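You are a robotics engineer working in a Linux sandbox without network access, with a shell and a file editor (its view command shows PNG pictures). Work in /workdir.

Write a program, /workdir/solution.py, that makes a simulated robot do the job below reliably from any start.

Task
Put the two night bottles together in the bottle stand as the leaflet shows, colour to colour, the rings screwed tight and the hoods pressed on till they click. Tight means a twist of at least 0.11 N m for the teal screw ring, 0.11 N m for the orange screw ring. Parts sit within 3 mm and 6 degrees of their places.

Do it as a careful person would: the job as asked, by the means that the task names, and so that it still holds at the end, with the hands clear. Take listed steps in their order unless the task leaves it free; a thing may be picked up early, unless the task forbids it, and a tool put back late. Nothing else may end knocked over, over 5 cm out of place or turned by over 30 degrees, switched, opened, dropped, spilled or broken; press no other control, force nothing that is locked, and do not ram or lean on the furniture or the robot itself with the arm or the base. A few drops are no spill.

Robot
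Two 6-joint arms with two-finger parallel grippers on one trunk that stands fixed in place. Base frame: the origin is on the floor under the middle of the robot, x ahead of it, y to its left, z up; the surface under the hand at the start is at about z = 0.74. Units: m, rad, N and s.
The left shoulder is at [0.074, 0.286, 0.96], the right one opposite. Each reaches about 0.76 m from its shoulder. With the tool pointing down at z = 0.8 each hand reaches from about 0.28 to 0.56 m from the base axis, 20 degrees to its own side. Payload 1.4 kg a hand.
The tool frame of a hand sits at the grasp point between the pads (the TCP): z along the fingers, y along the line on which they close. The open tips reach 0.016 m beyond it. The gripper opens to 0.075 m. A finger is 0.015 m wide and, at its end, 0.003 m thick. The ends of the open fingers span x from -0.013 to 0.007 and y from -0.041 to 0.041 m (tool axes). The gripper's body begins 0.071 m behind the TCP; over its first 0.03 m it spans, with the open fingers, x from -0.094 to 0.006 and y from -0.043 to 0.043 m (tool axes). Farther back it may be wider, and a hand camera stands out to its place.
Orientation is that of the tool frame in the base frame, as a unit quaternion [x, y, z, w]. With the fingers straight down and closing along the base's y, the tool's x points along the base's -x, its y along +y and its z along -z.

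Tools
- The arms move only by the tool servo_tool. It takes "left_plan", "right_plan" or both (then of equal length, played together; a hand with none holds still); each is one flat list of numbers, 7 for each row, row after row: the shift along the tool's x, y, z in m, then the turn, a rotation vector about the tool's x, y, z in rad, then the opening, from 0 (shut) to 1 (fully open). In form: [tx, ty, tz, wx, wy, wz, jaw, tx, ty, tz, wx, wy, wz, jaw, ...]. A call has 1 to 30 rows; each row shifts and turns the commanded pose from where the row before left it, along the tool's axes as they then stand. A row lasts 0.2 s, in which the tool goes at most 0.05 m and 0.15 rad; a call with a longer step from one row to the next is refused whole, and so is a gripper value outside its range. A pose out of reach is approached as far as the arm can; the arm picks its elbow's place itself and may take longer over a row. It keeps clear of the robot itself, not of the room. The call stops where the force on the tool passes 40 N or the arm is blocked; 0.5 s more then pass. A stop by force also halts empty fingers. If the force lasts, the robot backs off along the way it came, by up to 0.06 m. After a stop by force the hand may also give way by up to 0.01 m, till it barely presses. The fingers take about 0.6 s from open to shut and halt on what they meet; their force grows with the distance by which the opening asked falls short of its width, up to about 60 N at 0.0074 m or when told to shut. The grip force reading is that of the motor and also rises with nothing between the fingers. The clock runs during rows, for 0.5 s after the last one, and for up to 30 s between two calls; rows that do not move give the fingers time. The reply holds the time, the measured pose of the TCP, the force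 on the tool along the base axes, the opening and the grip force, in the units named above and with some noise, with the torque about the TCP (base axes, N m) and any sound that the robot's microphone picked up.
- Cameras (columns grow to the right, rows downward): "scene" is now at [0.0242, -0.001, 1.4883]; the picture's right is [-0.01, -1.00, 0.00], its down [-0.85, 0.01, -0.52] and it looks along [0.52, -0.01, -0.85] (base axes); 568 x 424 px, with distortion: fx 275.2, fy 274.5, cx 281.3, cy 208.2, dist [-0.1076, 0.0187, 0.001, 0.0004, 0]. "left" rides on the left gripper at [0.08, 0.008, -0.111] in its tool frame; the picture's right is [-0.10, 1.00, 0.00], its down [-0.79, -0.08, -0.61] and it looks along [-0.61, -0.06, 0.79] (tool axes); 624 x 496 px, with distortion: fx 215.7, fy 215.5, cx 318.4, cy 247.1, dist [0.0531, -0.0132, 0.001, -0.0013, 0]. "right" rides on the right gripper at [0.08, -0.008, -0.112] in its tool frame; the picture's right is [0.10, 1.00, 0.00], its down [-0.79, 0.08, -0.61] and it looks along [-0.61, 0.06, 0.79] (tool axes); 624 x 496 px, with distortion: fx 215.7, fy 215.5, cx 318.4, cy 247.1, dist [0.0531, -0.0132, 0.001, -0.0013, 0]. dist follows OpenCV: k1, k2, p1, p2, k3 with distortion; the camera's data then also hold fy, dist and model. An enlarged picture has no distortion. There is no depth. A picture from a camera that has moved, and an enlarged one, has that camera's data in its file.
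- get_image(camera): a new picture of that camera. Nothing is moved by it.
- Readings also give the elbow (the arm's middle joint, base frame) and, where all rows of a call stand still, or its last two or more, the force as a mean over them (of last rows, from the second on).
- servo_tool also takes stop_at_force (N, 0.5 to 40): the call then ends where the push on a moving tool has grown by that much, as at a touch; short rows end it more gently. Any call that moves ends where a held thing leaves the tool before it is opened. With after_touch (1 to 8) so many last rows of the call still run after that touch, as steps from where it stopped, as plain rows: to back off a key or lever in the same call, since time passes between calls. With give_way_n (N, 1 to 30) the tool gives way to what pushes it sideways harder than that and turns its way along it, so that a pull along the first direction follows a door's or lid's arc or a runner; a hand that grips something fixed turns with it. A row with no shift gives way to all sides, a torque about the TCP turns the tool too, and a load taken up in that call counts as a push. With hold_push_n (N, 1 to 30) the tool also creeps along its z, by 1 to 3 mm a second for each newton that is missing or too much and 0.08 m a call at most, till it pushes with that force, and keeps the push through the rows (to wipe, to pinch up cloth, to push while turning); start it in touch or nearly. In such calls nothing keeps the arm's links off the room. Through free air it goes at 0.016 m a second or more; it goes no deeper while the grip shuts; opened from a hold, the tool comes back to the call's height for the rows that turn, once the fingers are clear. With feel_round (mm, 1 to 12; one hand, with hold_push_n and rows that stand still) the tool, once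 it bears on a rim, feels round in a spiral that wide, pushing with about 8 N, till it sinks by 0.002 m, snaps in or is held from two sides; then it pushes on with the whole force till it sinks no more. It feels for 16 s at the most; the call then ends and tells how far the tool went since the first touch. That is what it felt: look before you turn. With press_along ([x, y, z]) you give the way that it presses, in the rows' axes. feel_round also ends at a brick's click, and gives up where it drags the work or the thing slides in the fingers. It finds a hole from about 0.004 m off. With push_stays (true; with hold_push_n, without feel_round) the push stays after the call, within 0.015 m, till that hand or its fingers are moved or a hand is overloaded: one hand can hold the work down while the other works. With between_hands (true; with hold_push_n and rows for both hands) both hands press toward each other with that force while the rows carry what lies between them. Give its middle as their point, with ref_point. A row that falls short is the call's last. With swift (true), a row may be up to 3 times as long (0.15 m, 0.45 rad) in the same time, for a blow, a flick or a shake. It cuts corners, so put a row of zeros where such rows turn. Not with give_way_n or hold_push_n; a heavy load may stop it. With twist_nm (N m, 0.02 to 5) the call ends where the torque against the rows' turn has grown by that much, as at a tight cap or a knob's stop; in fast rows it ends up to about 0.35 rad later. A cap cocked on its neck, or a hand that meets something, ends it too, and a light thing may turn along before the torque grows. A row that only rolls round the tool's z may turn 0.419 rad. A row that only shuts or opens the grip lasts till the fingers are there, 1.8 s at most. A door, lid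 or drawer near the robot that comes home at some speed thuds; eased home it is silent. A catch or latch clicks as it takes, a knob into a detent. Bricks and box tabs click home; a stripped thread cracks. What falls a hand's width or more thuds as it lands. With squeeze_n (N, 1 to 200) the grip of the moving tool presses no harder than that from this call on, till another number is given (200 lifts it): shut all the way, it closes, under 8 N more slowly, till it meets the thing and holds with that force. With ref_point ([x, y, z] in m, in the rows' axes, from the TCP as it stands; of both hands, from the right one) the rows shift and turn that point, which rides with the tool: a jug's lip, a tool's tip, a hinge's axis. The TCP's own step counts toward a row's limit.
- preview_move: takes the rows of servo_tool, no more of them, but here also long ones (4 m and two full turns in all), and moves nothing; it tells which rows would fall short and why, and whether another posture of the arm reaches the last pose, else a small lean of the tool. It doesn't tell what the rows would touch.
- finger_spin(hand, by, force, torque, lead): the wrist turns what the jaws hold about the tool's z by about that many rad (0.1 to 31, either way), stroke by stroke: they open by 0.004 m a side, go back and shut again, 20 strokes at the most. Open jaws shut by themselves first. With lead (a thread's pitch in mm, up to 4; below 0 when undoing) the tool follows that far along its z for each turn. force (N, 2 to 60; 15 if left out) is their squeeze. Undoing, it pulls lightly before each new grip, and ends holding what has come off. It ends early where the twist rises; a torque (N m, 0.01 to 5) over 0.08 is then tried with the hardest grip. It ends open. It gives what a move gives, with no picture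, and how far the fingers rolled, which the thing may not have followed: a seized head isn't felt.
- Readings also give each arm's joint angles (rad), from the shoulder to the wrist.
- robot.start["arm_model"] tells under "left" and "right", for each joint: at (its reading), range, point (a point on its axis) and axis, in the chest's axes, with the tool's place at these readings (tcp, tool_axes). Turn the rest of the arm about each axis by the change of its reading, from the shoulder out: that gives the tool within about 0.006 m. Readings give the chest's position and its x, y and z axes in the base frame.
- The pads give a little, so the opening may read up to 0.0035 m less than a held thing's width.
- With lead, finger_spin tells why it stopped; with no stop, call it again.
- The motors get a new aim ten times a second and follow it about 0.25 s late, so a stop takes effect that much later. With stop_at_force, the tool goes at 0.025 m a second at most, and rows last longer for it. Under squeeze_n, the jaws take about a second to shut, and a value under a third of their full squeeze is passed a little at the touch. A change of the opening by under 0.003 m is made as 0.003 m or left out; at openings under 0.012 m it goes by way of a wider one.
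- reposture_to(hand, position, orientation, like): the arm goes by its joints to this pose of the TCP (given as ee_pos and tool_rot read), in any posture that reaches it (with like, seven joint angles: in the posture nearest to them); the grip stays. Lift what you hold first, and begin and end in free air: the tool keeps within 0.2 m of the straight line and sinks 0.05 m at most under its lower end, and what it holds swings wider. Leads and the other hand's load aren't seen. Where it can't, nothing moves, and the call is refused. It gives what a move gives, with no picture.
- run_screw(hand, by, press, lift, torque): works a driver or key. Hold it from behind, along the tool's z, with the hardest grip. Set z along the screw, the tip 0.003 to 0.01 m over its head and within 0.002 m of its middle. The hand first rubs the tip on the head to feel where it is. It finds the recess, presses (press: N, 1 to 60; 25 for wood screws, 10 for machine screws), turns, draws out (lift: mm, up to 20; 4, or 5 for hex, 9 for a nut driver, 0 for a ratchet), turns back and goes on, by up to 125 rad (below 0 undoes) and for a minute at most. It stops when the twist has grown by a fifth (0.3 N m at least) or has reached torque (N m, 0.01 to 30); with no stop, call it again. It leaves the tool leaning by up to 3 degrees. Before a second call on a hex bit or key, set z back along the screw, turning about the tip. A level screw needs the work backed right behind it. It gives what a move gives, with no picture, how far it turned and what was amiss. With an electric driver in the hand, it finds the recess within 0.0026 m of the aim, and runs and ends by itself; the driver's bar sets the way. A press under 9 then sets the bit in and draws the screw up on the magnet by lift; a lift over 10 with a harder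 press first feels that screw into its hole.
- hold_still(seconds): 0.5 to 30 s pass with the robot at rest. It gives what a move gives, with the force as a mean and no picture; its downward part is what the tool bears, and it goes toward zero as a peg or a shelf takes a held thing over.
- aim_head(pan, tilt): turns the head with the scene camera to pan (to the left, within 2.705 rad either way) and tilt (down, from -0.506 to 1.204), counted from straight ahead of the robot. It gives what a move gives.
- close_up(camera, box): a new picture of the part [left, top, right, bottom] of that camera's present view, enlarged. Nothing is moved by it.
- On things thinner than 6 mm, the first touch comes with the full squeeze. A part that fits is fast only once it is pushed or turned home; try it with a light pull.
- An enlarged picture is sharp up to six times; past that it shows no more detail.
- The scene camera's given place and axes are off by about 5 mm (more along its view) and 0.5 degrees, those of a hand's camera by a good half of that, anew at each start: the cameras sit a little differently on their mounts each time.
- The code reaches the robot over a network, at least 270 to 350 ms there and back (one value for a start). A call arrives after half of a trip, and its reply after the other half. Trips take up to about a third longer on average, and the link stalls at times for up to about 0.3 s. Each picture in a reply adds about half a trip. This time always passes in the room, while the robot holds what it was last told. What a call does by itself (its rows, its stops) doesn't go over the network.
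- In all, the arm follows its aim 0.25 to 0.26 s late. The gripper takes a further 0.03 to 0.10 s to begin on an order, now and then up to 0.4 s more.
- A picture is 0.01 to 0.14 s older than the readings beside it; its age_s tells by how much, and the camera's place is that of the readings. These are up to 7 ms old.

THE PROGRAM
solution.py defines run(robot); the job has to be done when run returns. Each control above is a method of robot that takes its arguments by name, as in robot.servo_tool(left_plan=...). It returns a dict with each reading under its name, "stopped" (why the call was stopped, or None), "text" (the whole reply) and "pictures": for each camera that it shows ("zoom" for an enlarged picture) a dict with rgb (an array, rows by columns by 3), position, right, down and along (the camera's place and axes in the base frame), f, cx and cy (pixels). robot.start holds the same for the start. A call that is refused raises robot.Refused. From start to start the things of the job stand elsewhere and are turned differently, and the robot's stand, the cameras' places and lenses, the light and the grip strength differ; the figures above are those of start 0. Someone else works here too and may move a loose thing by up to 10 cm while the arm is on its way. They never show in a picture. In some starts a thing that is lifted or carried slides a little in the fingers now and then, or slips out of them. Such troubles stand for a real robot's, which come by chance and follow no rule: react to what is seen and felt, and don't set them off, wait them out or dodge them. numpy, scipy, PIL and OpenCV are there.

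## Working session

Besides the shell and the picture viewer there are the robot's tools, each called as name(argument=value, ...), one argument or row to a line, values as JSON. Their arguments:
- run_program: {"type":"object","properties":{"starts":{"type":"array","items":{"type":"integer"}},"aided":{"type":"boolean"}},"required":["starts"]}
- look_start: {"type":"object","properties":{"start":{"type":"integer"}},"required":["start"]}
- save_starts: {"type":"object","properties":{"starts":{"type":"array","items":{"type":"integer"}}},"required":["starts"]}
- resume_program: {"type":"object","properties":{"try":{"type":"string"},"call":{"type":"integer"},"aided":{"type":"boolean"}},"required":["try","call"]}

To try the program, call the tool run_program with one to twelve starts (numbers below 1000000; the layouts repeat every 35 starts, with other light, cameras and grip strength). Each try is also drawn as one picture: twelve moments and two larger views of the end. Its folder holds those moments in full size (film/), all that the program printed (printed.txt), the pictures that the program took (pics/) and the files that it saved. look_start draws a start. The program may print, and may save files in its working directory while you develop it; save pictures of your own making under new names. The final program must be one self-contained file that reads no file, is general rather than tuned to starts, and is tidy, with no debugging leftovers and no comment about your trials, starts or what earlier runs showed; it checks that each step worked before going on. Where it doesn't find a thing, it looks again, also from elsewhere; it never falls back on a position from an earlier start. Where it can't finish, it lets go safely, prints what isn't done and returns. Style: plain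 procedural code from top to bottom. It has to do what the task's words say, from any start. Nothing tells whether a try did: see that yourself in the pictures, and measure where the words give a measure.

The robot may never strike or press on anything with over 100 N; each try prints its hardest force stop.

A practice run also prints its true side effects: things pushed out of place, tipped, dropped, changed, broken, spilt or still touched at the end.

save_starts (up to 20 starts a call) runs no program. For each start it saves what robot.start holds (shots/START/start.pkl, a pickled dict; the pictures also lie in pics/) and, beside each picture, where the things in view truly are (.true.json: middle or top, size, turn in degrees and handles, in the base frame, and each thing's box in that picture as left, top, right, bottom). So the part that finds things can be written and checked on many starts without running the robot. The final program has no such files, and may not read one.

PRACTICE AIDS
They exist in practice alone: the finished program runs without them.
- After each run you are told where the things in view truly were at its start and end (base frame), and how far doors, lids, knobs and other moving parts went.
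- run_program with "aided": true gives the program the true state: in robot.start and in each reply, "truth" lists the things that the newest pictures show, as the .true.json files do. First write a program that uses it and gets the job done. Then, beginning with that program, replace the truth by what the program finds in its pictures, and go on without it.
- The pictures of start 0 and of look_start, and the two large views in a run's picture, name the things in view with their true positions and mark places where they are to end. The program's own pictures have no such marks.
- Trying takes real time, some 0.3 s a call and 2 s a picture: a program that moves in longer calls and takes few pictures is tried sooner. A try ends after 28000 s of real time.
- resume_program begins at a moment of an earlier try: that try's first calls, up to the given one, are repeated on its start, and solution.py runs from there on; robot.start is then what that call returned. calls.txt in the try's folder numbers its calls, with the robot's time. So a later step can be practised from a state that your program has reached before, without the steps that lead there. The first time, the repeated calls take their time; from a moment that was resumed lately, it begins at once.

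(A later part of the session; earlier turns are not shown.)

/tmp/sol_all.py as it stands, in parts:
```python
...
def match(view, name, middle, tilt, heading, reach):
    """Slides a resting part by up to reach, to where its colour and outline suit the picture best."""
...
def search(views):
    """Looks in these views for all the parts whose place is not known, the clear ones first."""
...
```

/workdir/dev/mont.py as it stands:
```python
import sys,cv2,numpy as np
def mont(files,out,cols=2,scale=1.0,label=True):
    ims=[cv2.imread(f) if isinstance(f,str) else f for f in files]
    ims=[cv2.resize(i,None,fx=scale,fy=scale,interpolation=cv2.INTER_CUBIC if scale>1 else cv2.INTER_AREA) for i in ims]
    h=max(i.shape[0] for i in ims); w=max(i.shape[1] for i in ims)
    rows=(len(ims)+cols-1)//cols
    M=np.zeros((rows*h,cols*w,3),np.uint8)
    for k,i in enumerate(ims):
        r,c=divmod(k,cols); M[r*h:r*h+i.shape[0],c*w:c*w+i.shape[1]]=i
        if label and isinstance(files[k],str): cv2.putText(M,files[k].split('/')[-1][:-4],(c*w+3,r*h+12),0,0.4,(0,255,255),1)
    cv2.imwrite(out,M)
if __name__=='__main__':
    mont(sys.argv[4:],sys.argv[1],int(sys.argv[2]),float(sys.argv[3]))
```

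```bash
cd /workdir; cat > dev/tube1.py <<'E'
import glob,re,sys
for f in sorted(glob.glob(f'/workdir/runs/{sys.argv[1]}*/log.txt')):
    L=open(f).read().split('\n')
    for i,l in enumerate(L):
        m=re.match(r'#(\d+) pick (\w+ %s) (\w+) (.*) lean (-?\d+) az (\d+) cost ([\d.]+)'%(sys.argv[2] if len(sys.argv)>2 else 'tube'),l)
        if not m: continue
        miss=tr=o=x='';
        for k in L[i+1:i+60]:
            if ' pick ' in k or 'CHECKP' in k: break
            if not o and ' look ' in k: tr=k[k.find('true ['):]
            if not o and 'appr 0 ' in k: miss=re.search(r'miss (\[.*?\])',k)[1]
            if not o and ' jaws 0 ' in k: o=k.split(' o ')[1];n=k.split()[0]
            if o and ' look ' in k and not x: x=re.search(r' x (.*) true',k);x=x and x[1]
        print(f.split('/')[-2][4:],m[1],m[3],m[4],'lean',m[5],'az',m[6],tr[5:],'miss',miss,'o',o,'x',x)
E
python3 dev/tube1.py 030; python3 dev/tube1.py 027 | grep -v start16; cd runs; python3 ../dev/mont.py /workdir/v/a.png 3 0.8 030_start18/o129.jpg 030_start21/o181.jpg 030_start27/o134.jpg 030_start18/o156.jpg 030_start27/o164.jpg 030_start18/o118.jpg
```

```text
start10 105 right tube lean 36 az 10 [626, -202, 779] t0 est-true [-9.4, -7.0, 0.1] miss [-0.7, -0.0, -0.1] o 0.0211/13.2 x [48.5, -0.2, 72.0] [-0.0, 0.2]
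start10 152 right tube lean 10 az 30 [386, -124, 779] t0 est-true [-6.1, -7.5, -0.2] miss [-0.0, -0.3, 0.2] o 0.0214/13.2 x [15.8, 0.3, 84.7] [-0.0, 0.4]
start13 110 right tube lean 36 az 20 [614, -154, 779] t0 est-true [-3.6, -14.1, 0.2] miss [0.6, 0.1, 0.7] o 0.0212/13.3 x [46.7, 0.4, 72.3] [0.1, 0.2]
start13 161 right tube lean 20 az 30 [489, -27, 779] t0 est-true [-2.3, -13.7, 0.1] miss [0.3, 0.1, -0.0] o 0.0216/15.3 x [27.7, -0.5, 83.2] [0.1, 0.1]
start14 116 left tube lean 0 az 350 [332, 255, 779] t0 est-true [-3.5, 1.8, 0.1] miss [0.2, -0.8, 0.8] o 0.0211/13.6 x [6.8, 0.1, 90.0] [-0.2, -0.2]
start14 165 right tube lean 20 az 350 [500, -393, 779] t0 est-true [3.6, 11.4, 0.1] miss [0.7, -0.5, -0.6] o 0.0217/9.5 x [24.7, 0.4, 83.9] [-0.0, 0.4]
start15 114 left tube lean 20 az 340 [409, 157, 779] t0 est-true [-4.9, 0.7, -0.0] miss [-1.2, 0.2, -0.4] o 0.0213/14.4 x [30.5, 0.6, 83.5] [0.2, 1.2]
start15 161 left tube lean 28 az 0 [558, 302, 779] t0 est-true [-5.5, 1.6, 0.5] miss [-0.6, -0.1, 0.7] o 0.0213/13.1 x [39.4, -0.3, 79.3] [0.0, 0.4]
start18 115 right tube lean 36 az 0 [657, -262, 779] t0 est-true [7.2, 5.3, 0.4] miss [1.1, 0.4, 2.6] o 0.0/15.8 x 
start18 144 right tube lean 10 az 20 [350, -168, 779] t0 est-true [8.3, 7.4, -0.0] miss [0.6, 0.2, 0.1] o 0.0217/9.0 x [13.4, 0.1, 86.3] [0.0, 0.1]
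start18 193 right tube's stem lean 115 az 0 [670, -267, 754] t76 est-true [6.8, 6.3, -0.5] miss [-1.0, 0.5, 0.4] o 0.0103/16.2 x [32.0, -0.0, -1.0] [-0.1, -0.1]
start18 241 left tube lean 58 az 60 [294, 152, 754] t76 est-true [6.9, 2.6, -3.9] miss [0.3, 0.3, 0.1] o 0.0215/13.5 x [70.8, 0.6, 50.2] [0.1, -0.1]
start20 115 left tube lean 10 az 330 [403, 77, 779] t0 est-true [2.5, 1.5, -0.2] miss [0.3, 1.2, 1.4] o 0.0216/9.2 x [14.2, 0.3, 84.3] [0.0, 0.1]
start20 163 left tube lean 0 az 0 [402, 285, 779] t0 est-true [2.3, 0.0, -0.0] miss [-0.0, 0.1, 0.0] o 0.021/14.0 x [0.8, -0.1, 88.1] [0.2, -0.4]
start21 115 left tube lean 10 az 10 [389, 350, 779] t0 est-true [-6.1, -4.4, 0.1] miss [-0.3, -0.9, -0.2] o 0.021/14.3 x [14.9, -0.3, 84.7] [0.1, 0.1]
start21 167 left tube lean 28 az 340 [567, 144, 779] t0 est-true [-8.6, -4.0, -0.0] miss [0.3, -0.4, 0.8] o 0.0/43.0 x 
start21 194 left tube lean 28 az 340  miss  o  x 
start21 204 left tube's stem lean 100 az 350 [585, 146, 754] t76 est-true [-9.0, -4.8, -2.6] miss [0.1, 0.3, -0.4] o 0.0104/22.4 x [32.1, 0.1, 7.2] [-0.1, 0.0]
start21 251 left tube lean 50 az 60 [339, 242, 754] t76 est-true [-6.4, -4.5, -2.1] miss [-0.1, 0.9, -0.2] o 0.0216/13.0 x [62.0, -0.1, 61.0] [-0.0, 0.5]
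start24 128 right tube lean 28 az 10 [618, -249, 779] t0 est-true [-4.9, 1.7, 0.4] miss [-0.2, 0.6, -0.6] o 0.021/13.2 x [41.7, -0.2, 79.1] [-0.1, 0.6]
start24 184 right tube lean 20 az 320 [337, -317, 779] t0 est-true [-4.2, 2.5, 0.2] miss [-0.8, -0.5, -0.6] o 0.021/14.4 x [30.3, -0.0, 85.6] [-0.1, 0.2]
start25 123 left tube lean 10 az 320  miss  o  x 
start25 134 left tube lean 28 az 10 [596, 352, 779] t0 est-true [-7.7, 3.4, 0.2] miss [-0.2, 0.6, 0.4] o 0.021/12.2 x [37.2, -0.6, 78.6] [-0.0, 0.7]
start25 183 right tube's end lean -120 az 320 [462, 19, 779] t180 est-true [-5.0, 2.9, 0.5] miss [0.1, -0.3, 0.1] o 0.0106/9.0 x [-9.8, 0.0, 7.7] [-0.1, -2.3]
start25 229 right tube lean 50 az 100 [299, -299, 754] t76 est-true [-4.7, 4.7, -2.7] miss [0.5, 0.6, -0.0] o 0.0209/12.7 x [65.2, 0.7, 60.7] [0.2, 0.3]
start27 120 right tube lean 28 az 70 [518, -29, 779] t0 est-true [-3.0, 5.1, 0.1] miss [0.3, -0.2, 0.1] o 0.0/0.1 x 
start27 153 left tube lean 0 az 50 [431, 191, 779] t0 est-true [0.2, 0.1, 0.3] miss [0.2, -0.1, 0.7] o 0.021/11.4 x [1.0, 0.1, 87.3] [0.1, 0.3]
start27 198 left tube lean -30 az 280 [465, -10, 754] t76 est-true [0.3, 0.5, -3.0] miss [0.1, -0.7, -0.1] o 0.0213/14.2 x [-40.2, -0.4, 76.1] [-0.6, -2.7]
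start30 119 left tube lean 28 az 330 [392, 135, 779] t0 est-true [8.3, 3.4, 0.2] miss [0.3, 0.7, 1.0] o 0.0216/9.1 x [40.0, 0.0, 79.3] [0.0, 0.4]
start30 165 right tube lean 28 az 20 [355, -201, 779] t0 est-true [9.3, 6.4, -0.2] miss [-0.3, 0.4, 0.6] o 0.0213/12.4 x [37.9, 0.1, 79.6] [0.1, 0.4]
start8 118 right tube lean 28 az 30 [533, -42, 779] t0 est-true [-0.6, 6.2, -0.2] miss [-1.1, -0.4, -0.6] o 0.0214/12.2 x [43.4, -0.1, 78.6] [-0.0, 0.9]
start8 167 left tube lean 20 az 350 [451, 212, 779] t0 est-true [-0.7, 3.1, 0.2] miss [0.5, -0.8, 1.1] o 0.0209/12.6 x [28.6, -0.0, 83.1] [0.0, 0.2]
start11 112 right tube lean 43 az 110 [616, 33, 759] t67 est-true [-3.1, 18.2, -1.7] miss [0.1, 0.3, -0.4] o 0.0216/12.3 x [54.1, 0.1, 68.4] [-0.0, 0.5]
start11 160 left tube lean 36 az 340 [628, 135, 779] t0 est-true [-2.3, 10.0, 0.3] miss [0.4, 0.4, 1.2] o 0.0/39.6 x 
start12 112 right tube lean 10 az 20 [472, -183, 779] t0 est-true [2.8, 7.3, 0.0] miss [-0.3, -0.3, 0.7] o 0.0209/13.3 x [15.1, 0.1, 85.9] [0.1, 0.0]
start12 157 left tube lean 20 az 350 [584, 221, 779] t0 est-true [-0.3, 3.1, 0.0] miss [-1.0, 0.6, 0.2] o 0.0216/9.7 x [29.1, 0.3, 83.0] [0.0, 0.2]
start17 110 left tube lean 28 az 320 [405, -2, 779] t0 est-true [-0.8, 1.7, -0.0] miss [0.7, -0.6, 1.1] o 0.0215/10.4 x [36.8, 0.3, 78.4] [0.1, 0.3]
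start17 161 right tube lean 36 az 0 [468, -275, 779] t0 est-true [1.5, 5.6, 0.4] miss [-0.3, 1.0, -0.0] o 0.0215/10.0 x [48.9, 0.2, 72.3] [-0.4, 1.0]
start19 126 right tube lean 10 az 30 [359, -152, 779] t0 est-true [-3.1, 6.8, 0.1] miss [-0.0, 0.6, -0.2] o 0.0211/13.9 x [15.5, -0.1, 84.8] [0.3, -0.1]
start19 190 right tube lean 78 az 320 [646, 31, 754] t76 est-true [-7.2, 5.8, -0.8] miss [-1.0, -1.2, 1.3] o 0.021/14.0 x [76.3, -0.3, 24.4] [-0.2, 0.7]
start22 129 left tube lean 43 az 350 [658, 136, 779] t0 est-true [12.8, 3.0, 0.8] miss [-0.9, -0.2, -0.3] o 0.0211/12.0 x [55.4, -0.5, 64.9] [-0.2, 1.1]
start22 172 right tube lean 78 az 340 [569, -108, 754] t76 est-true [10.5, 4.1, 0.5] miss [0.3, -0.4, 0.1] o 0.0211/11.5 x [77.3, -0.1, 23.7] [-0.1, 0.4]
start22 293 right tube lean 58 az 30 [336, -252, 754] t76 est-true [13.7, 4.6, -3.3] miss [0.2, -0.2, -0.5] o 0.0213/13.6 x [68.3, 0.0, 52.7] [-0.1, -0.1]
start26 107 left tube lean 36 az 0 [666, 269, 779] t0 est-true [-7.7, -3.4, 0.5] miss [0.3, 0.0, 0.9] o 0.0213/12.1 x [51.0, 0.0, 76.4] [-0.0, 0.8]
start26 164 left tube lean 50 az 100 [592, 100, 754] t76 est-true [-8.2, -1.1, -0.9] miss [-0.2, 0.4, 0.3] o 0.0213/12.9 x [61.2, -0.1, 60.5] [0.0, 0.2]
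start3 126 right tube lean 10 az 10 [381, -246, 779] t0 est-true [-0.5, 7.2, -0.0] miss [0.6, -0.6, 1.0] o 0.0398/10.1 x 
start3 151 right tube lean 68 az 350 [394, -247, 754] t76 est-true [-0.8, 6.6, -2.5] miss [0.1, -0.4, -0.2] o 0.0214/14.7 x [74.6, -0.2, 37.5] [-0.3, 0.5]
start3 199 left tube lean 20 az 350 [533, 225, 779] t0 est-true [-1.8, 1.5, 0.1] miss [0.7, -0.2, -0.2] o 0.0216/13.9 x [24.9, -0.2, 84.0] [-0.0, 0.2]
start34 112 left tube lean 10 az 340 [371, 217, 779] t0 est-true [2.7, -5.2, -0.1] miss [0.9, -0.0, 1.1] o 0.0215/9.5 x [14.5, -0.0, 84.2] [-0.1, 0.0]
start34 157 right tube lean -30 az 50 [515, 37, 754] t76 est-true [1.4, -2.0, -0.4] miss [1.3, 0.5, 1.2] o 0.0215/15.2 x [-35.5, -0.1, 78.1] [0.2, -1.4]
start5 113 right tube lean 28 az 20 [611, -122, 779] t0 est-true [-3.1, 8.9, -0.0] miss [0.5, 0.3, 0.2] o 0.0211/13.2 x [38.3, -0.1, 77.2] [-0.4, -0.3]
start5 162 left tube lean 50 az 280 [357, 263, 754] t76 est-true [-2.9, 4.9, -0.8] miss [-0.1, -0.3, 0.1] o 0.0215/13.9 x [60.1, -0.3, 59.5] [-0.3, -0.3]
start7 112 left tube lean 36 az 330 [603, 57, 779] t0 est-true [2.1, 6.1, -0.0] miss [-0.6, 0.9, 0.2] o 0.0212/13.9 x [47.9, 0.0, 71.6] [-0.1, 0.2]
start7 154 right tube lean 43 az 130 [649, 177, 759] t67 est-true [-15.0, 1.5, -0.5] miss [0.1, 0.2, 2.1] o  x 
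start7 178 right tube lean 50 az 110 [657, 179, 759] t67 est-true [-1.5, 9.2, -1.3] miss [0.3, 0.6, -0.2] o 0.0211/11.9 x [70.3, -0.0, 64.7] [0.4, -2.5]
start9 133 right tube lean 10 az 40 [360, -93, 779] t0 est-true [-5.7, -0.6, -0.0] miss [0.5, -0.6, 0.7] o 0.0212/13.7 x [15.6, 0.1, 85.7] [0.0, 0.4]
start9 179 left tube's end lean 115 az 340 [259, 257, 775] t136 est-true [-4.1, -3.5, 0.8] miss [0.3, -0.3, 0.3] o 0.0106/24.4 x [12.6, 0.0, 6.9] [0.1, 0.5]
start9 221 right tube lean 58 az 340 [399, -89, 754] t76 est-true [-7.3, -0.2, -3.6] miss [0.0, -0.1, 0.0] o 0.0212/12.6 x [68.7, -0.1, 48.4] [0.1, 0.0]
```

View /workdir/v/a.png

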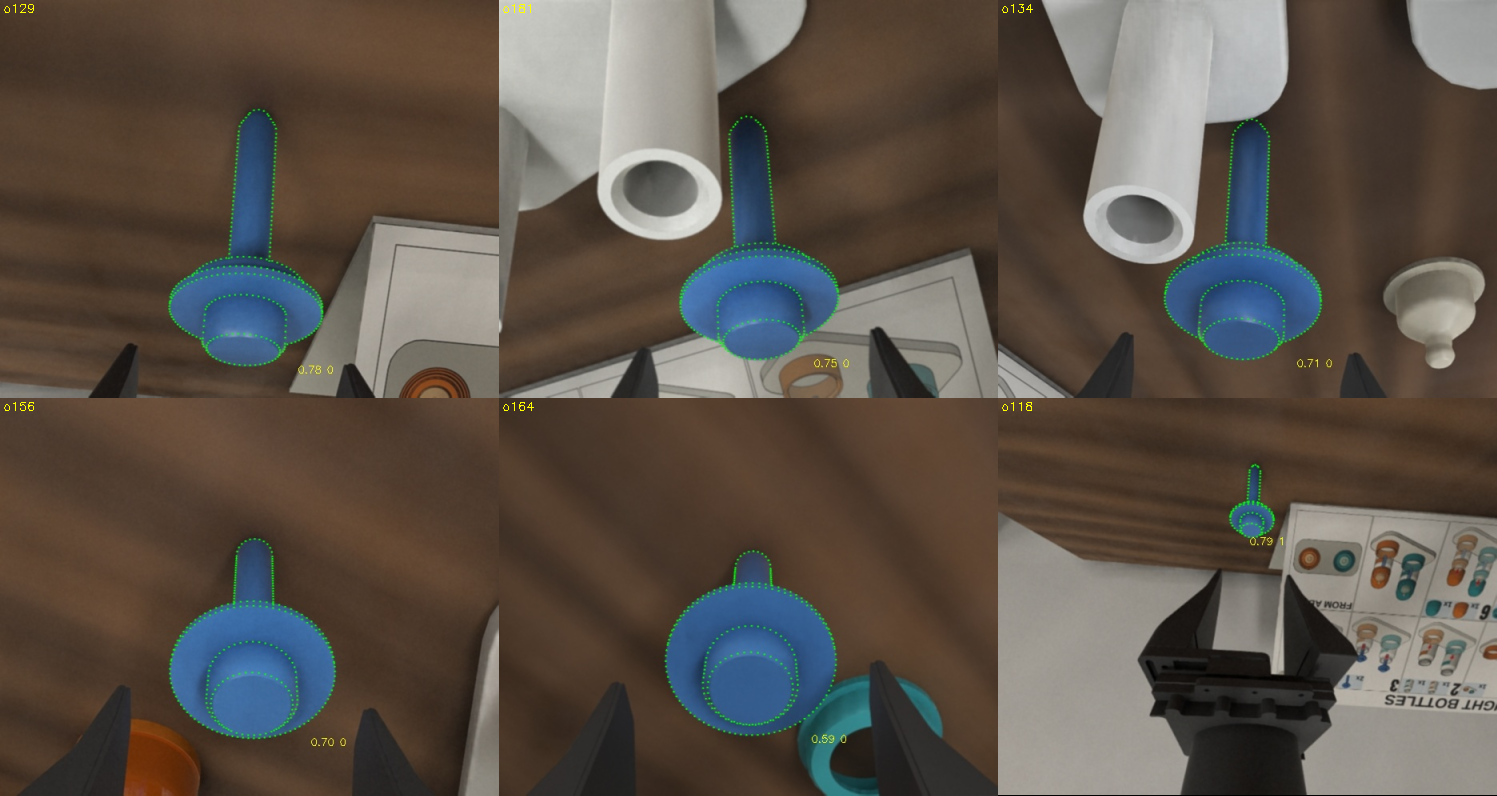

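```bash
cd /workdir; cp solution.py dev/stub.py; cat > solution.py <<'E'
import numpy as np, cv2
def run(robot):
    r=robot.start
    hand='left' if abs(r['left_opening']-0.056)<0.002 else 'right'
    def shot(tag):
        p=robot.close_up(camera=hand,box=[238,170,398,298])
        cv2.imwrite(f'x_{tag}.jpg',p['pictures']['zoom']['rgb'][...,::-1])
        print(tag,[(np.round(t['centre'],4).tolist(),t['tilt']) for t in p.get('truth') or [] if 'tube' in t['name'] and 'holder' not in t['name']])
    shot('56')
    for w in (46,40,34,30,26,23,20):
        r=robot.servo_tool(**{hand+'_plan':[0,0,0,0,0,0,w/75]*3},squeeze_n=15)
        print(r[hand+'_opening'],r[hand+'_ee_pos'])
        shot(str(w))
E
grep -n '^#18[45] ' runs/030_start21/texts.txt
```

```text
3421:#184 servo_tool {'left_plan': (5, [0.0007, -0.0002, 0.0025, -0.0004, 0.0005, -0.0014], 0.7466666666666667)}
3446:#185 servo_tool {'left_plan': (6, [0.0, 0.0, 0.0, 0.0, 0.0, 0.0], 0.0), 'squeeze_n': 15}
```

resume_program(
  try="030_start21",
  call=184,
  aided=true,
)

```text
start 21: the program ran to its end; ended at 388 s after 15 calls; force stops 0; side effects: none; picture: runs/031_start21/film.png
truly, at the start (base frame, m): bottle stand middle [0.304, -0.018, 0.758], turned -90.0 degrees; teal wide bottle middle [0.349, 0.162, 0.79], turned -172.0 degrees; vent tube middle [0.389, 0.35, 0.779], turned -153.0 degrees; wide teat middle [0.519, 0.239, 0.759], turned 66.0 degrees; orange wide bottle middle [0.501, -0.153, 0.79], turned -65.0 degrees; vent tube middle [0.567, 0.144, 0.779], turned 112.0 degrees; wide teat middle [0.539, -0.026, 0.759], turned 178.0 degrees; teal screw ring middle [0.446, 0.437, 0.748], turned -98.0 degrees; teal bottle hood middle [0.605, 0.27, 0.767], turned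 156.0 degrees; orange screw ring middle [0.311, -0.245, 0.748], turned -14.0 degrees; orange bottle hood middle [0.611, -0.298, 0.767], turned 0.0 degrees; tube holder middle [0.521, 0.112, 0.777], turned -81.0 degrees
truly, at the end (base frame, m): bottle stand middle [0.304, -0.018, 0.758], turned -90.0 degrees; teal wide bottle middle [0.311, 0.037, 0.802], turned 169.0 degrees; vent tube middle [0.31, 0.038, 0.825], turned 147.0 degrees; wide teat middle [0.519, 0.239, 0.759], turned 66.0 degrees; orange wide bottle middle [0.309, -0.075, 0.802], turned -155.0 degrees; vent tube middle [0.585, 0.152, 0.754], turned 94.0 degrees; wide teat middle [0.539, -0.026, 0.759], turned 178.0 degrees; teal screw ring middle [0.446, 0.437, 0.748], turned -98.0 degrees; teal bottle hood middle [0.605, 0.27, 0.767], turned 156.0 degrees; orange screw ring middle [0.311, -0.245, 0.748], turned -14.0 degrees; orange bottle hood middle [0.611, -0.298, 0.767], turned 0.0 degrees; tube holder middle [0.521, 0.112, 0.777], turned -81.0 degrees; leaflet middle [0.764, -0.004, 0.873], turned -88.0 degrees
56 [([0.31, 0.038, 0.825], 0), ([0.567, 0.144, 0.779], 0)]
0.0468 [0.5637, 0.1455, 0.8251]
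46 [([0.31, 0.038, 0.825], 0), ([0.567, 0.144, 0.779], 0)]
0.0408 [0.5639, 0.1454, 0.8247]
40 [([0.31, 0.038, 0.825], 0), ([0.585, 0.152, 0.754], 76)]
0.0352 [0.5642, 0.1464, 0.8245]
34 [([0.31, 0.038, 0.825], 0), ([0.585, 0.152, 0.754], 76)]
0.0292 [0.5675, 0.1447, 0.8276]
30 [([0.31, 0.038, 0.825], 0), ([0.585, 0.152, 0.754], 76)]
0.026 [0.5673, 0.1444, 0.8274]
26 [([0.31, 0.038, 0.825], 0), ([0.585, 0.152, 0.754], 76)]
0.0232 [0.5671, 0.1451, 0.8269]
23 [([0.31, 0.038, 0.825], 0), ([0.585, 0.152, 0.754], 76)]
0.02 [0.5647, 0.1457, 0.8249]
20 [([0.31, 0.038, 0.825], 0), ([0.585, 0.152, 0.754], 76)]
```

```bash
cd /workdir; ls; ls src dev; wc -l src/*.py; cat dev/stub.py; cat dev/load.py; cat dev/ed.py
```

```text
dev
pics
runs
shots
solution.py
src
src_v1
src_v2
start0
v
dev:
__pycache__
base.py
calib.pkl
calib1.py
calib2.py
col1.py
det1.py
devrun.py
ed.py
exp2.py
exp3.py
fing0.py
fing1.py
fing2.py
fing3.py
fric0.py
fric1.py
grip1.py
harness.py
kin0.py
lay.py
leaf.py
load.py
mkstates.py
model1.py
model2.py
mont.py
ph1.py
pickerr.py
plan1.py
plan2.py
plan3.py
plot.py
post1.py
refit1.py
resume.json
scr1.py
sing1.py
sing2.py
sing3.py
st1.py
st2.py
st3.py
stiff0.py
stiff1.py
stiff2.py
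stub.py
surv0.py
sv1.py
truth.py
tube1.py
views.pkl
vis0.py
worlds.pkl

src:
a_geometry.py
b_vision.py
c_filter.py
d_motion.py
e_search.py
f_plan.py
g_steps.py
  186 src/a_geometry.py
  237 src/b_vision.py
  218 src/c_filter.py
  178 src/d_motion.py
  223 src/e_search.py
  261 src/f_plan.py
  489 src/g_steps.py
 1792 total
import sys; sys.path.insert(0,'/workdir/dev')
from devrun import run
import glob,pickle,json,sys,time,os
exec(compile(''.join(open(f).read() for f in sorted(glob.glob('/workdir/src/*.py'))),'/tmp/sol_all.py','exec'))
open('/tmp/sol_all.py','w').write(''.join(open(f).read() for f in sorted(glob.glob('/workdir/src/*.py'))))
np.set_printoptions(precision=4,suppress=True,linewidth=170)
cv2.setNumThreads(1)
def truth_parts(T,sx=.056,sy=.006):
    out={};cnt={}
    for t in T:
        k=t['name'].split()[-1];c=np.array([*t['centre'][:2],.74])
        if k=='stand':
            a=np.radians(t['yaw']);u=np.array([np.cos(a),np.sin(a),0]);w=np.array([-u[1],u[0],0])
            out['orange socket']=c+u*sx+w*sy;out['teal socket']=c-u*sx+w*sy
        elif k in PROFILES and not t['tilt']:
            col=t['name'].split()[0]
            if col not in COLOURS: col=COLOURS[cnt.get(k,0)];cnt[k]=cnt.get(k,0)+1
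            out[f'{col} {k}']=c
    return out
def draw(view,fits,sc=1,gam=1):
    im=cv2.resize((255*(view.rgb[...,::-1]/255)**gam).astype(np.uint8),None,fx=sc,fy=sc,interpolation=cv2.INTER_CUBIC)
    for n,f in fits.items():
        col=(0,255,0) if getattr(f,'good',True) else (0,0,255)
        for u in (f.uv+.5)*sc-.5:
            if np.all(abs(u)<5000): cv2.circle(im,(int(u[0]*16),int(u[1]*16)),9,col,-1,cv2.LINE_AA,4)
        u=f.uv.max(0)*sc;cv2.putText(im,'%.2f %d'%(f.quality,getattr(f,'surprise',0)),(int(np.clip(u[0]-30,0,im.shape[1]-70)),int(np.clip(u[1]+10,12,im.shape[0]-3))),0,.42,(0,255,255),1)
    return im
def sub(f,a,b):
    f='/workdir/'+f;s=open(f).read();assert s.count(a)==1,(f,a,s.count(a));open(f,'w').write(s.replace(a,b))
def between(f,a,b,new):
    f='/workdir/'+f;s=open(f).read();i=s.index(a);j=s.index(b,i+1) if b else len(s);open(f,'w').write(s[:i]+new+s[j:])
```

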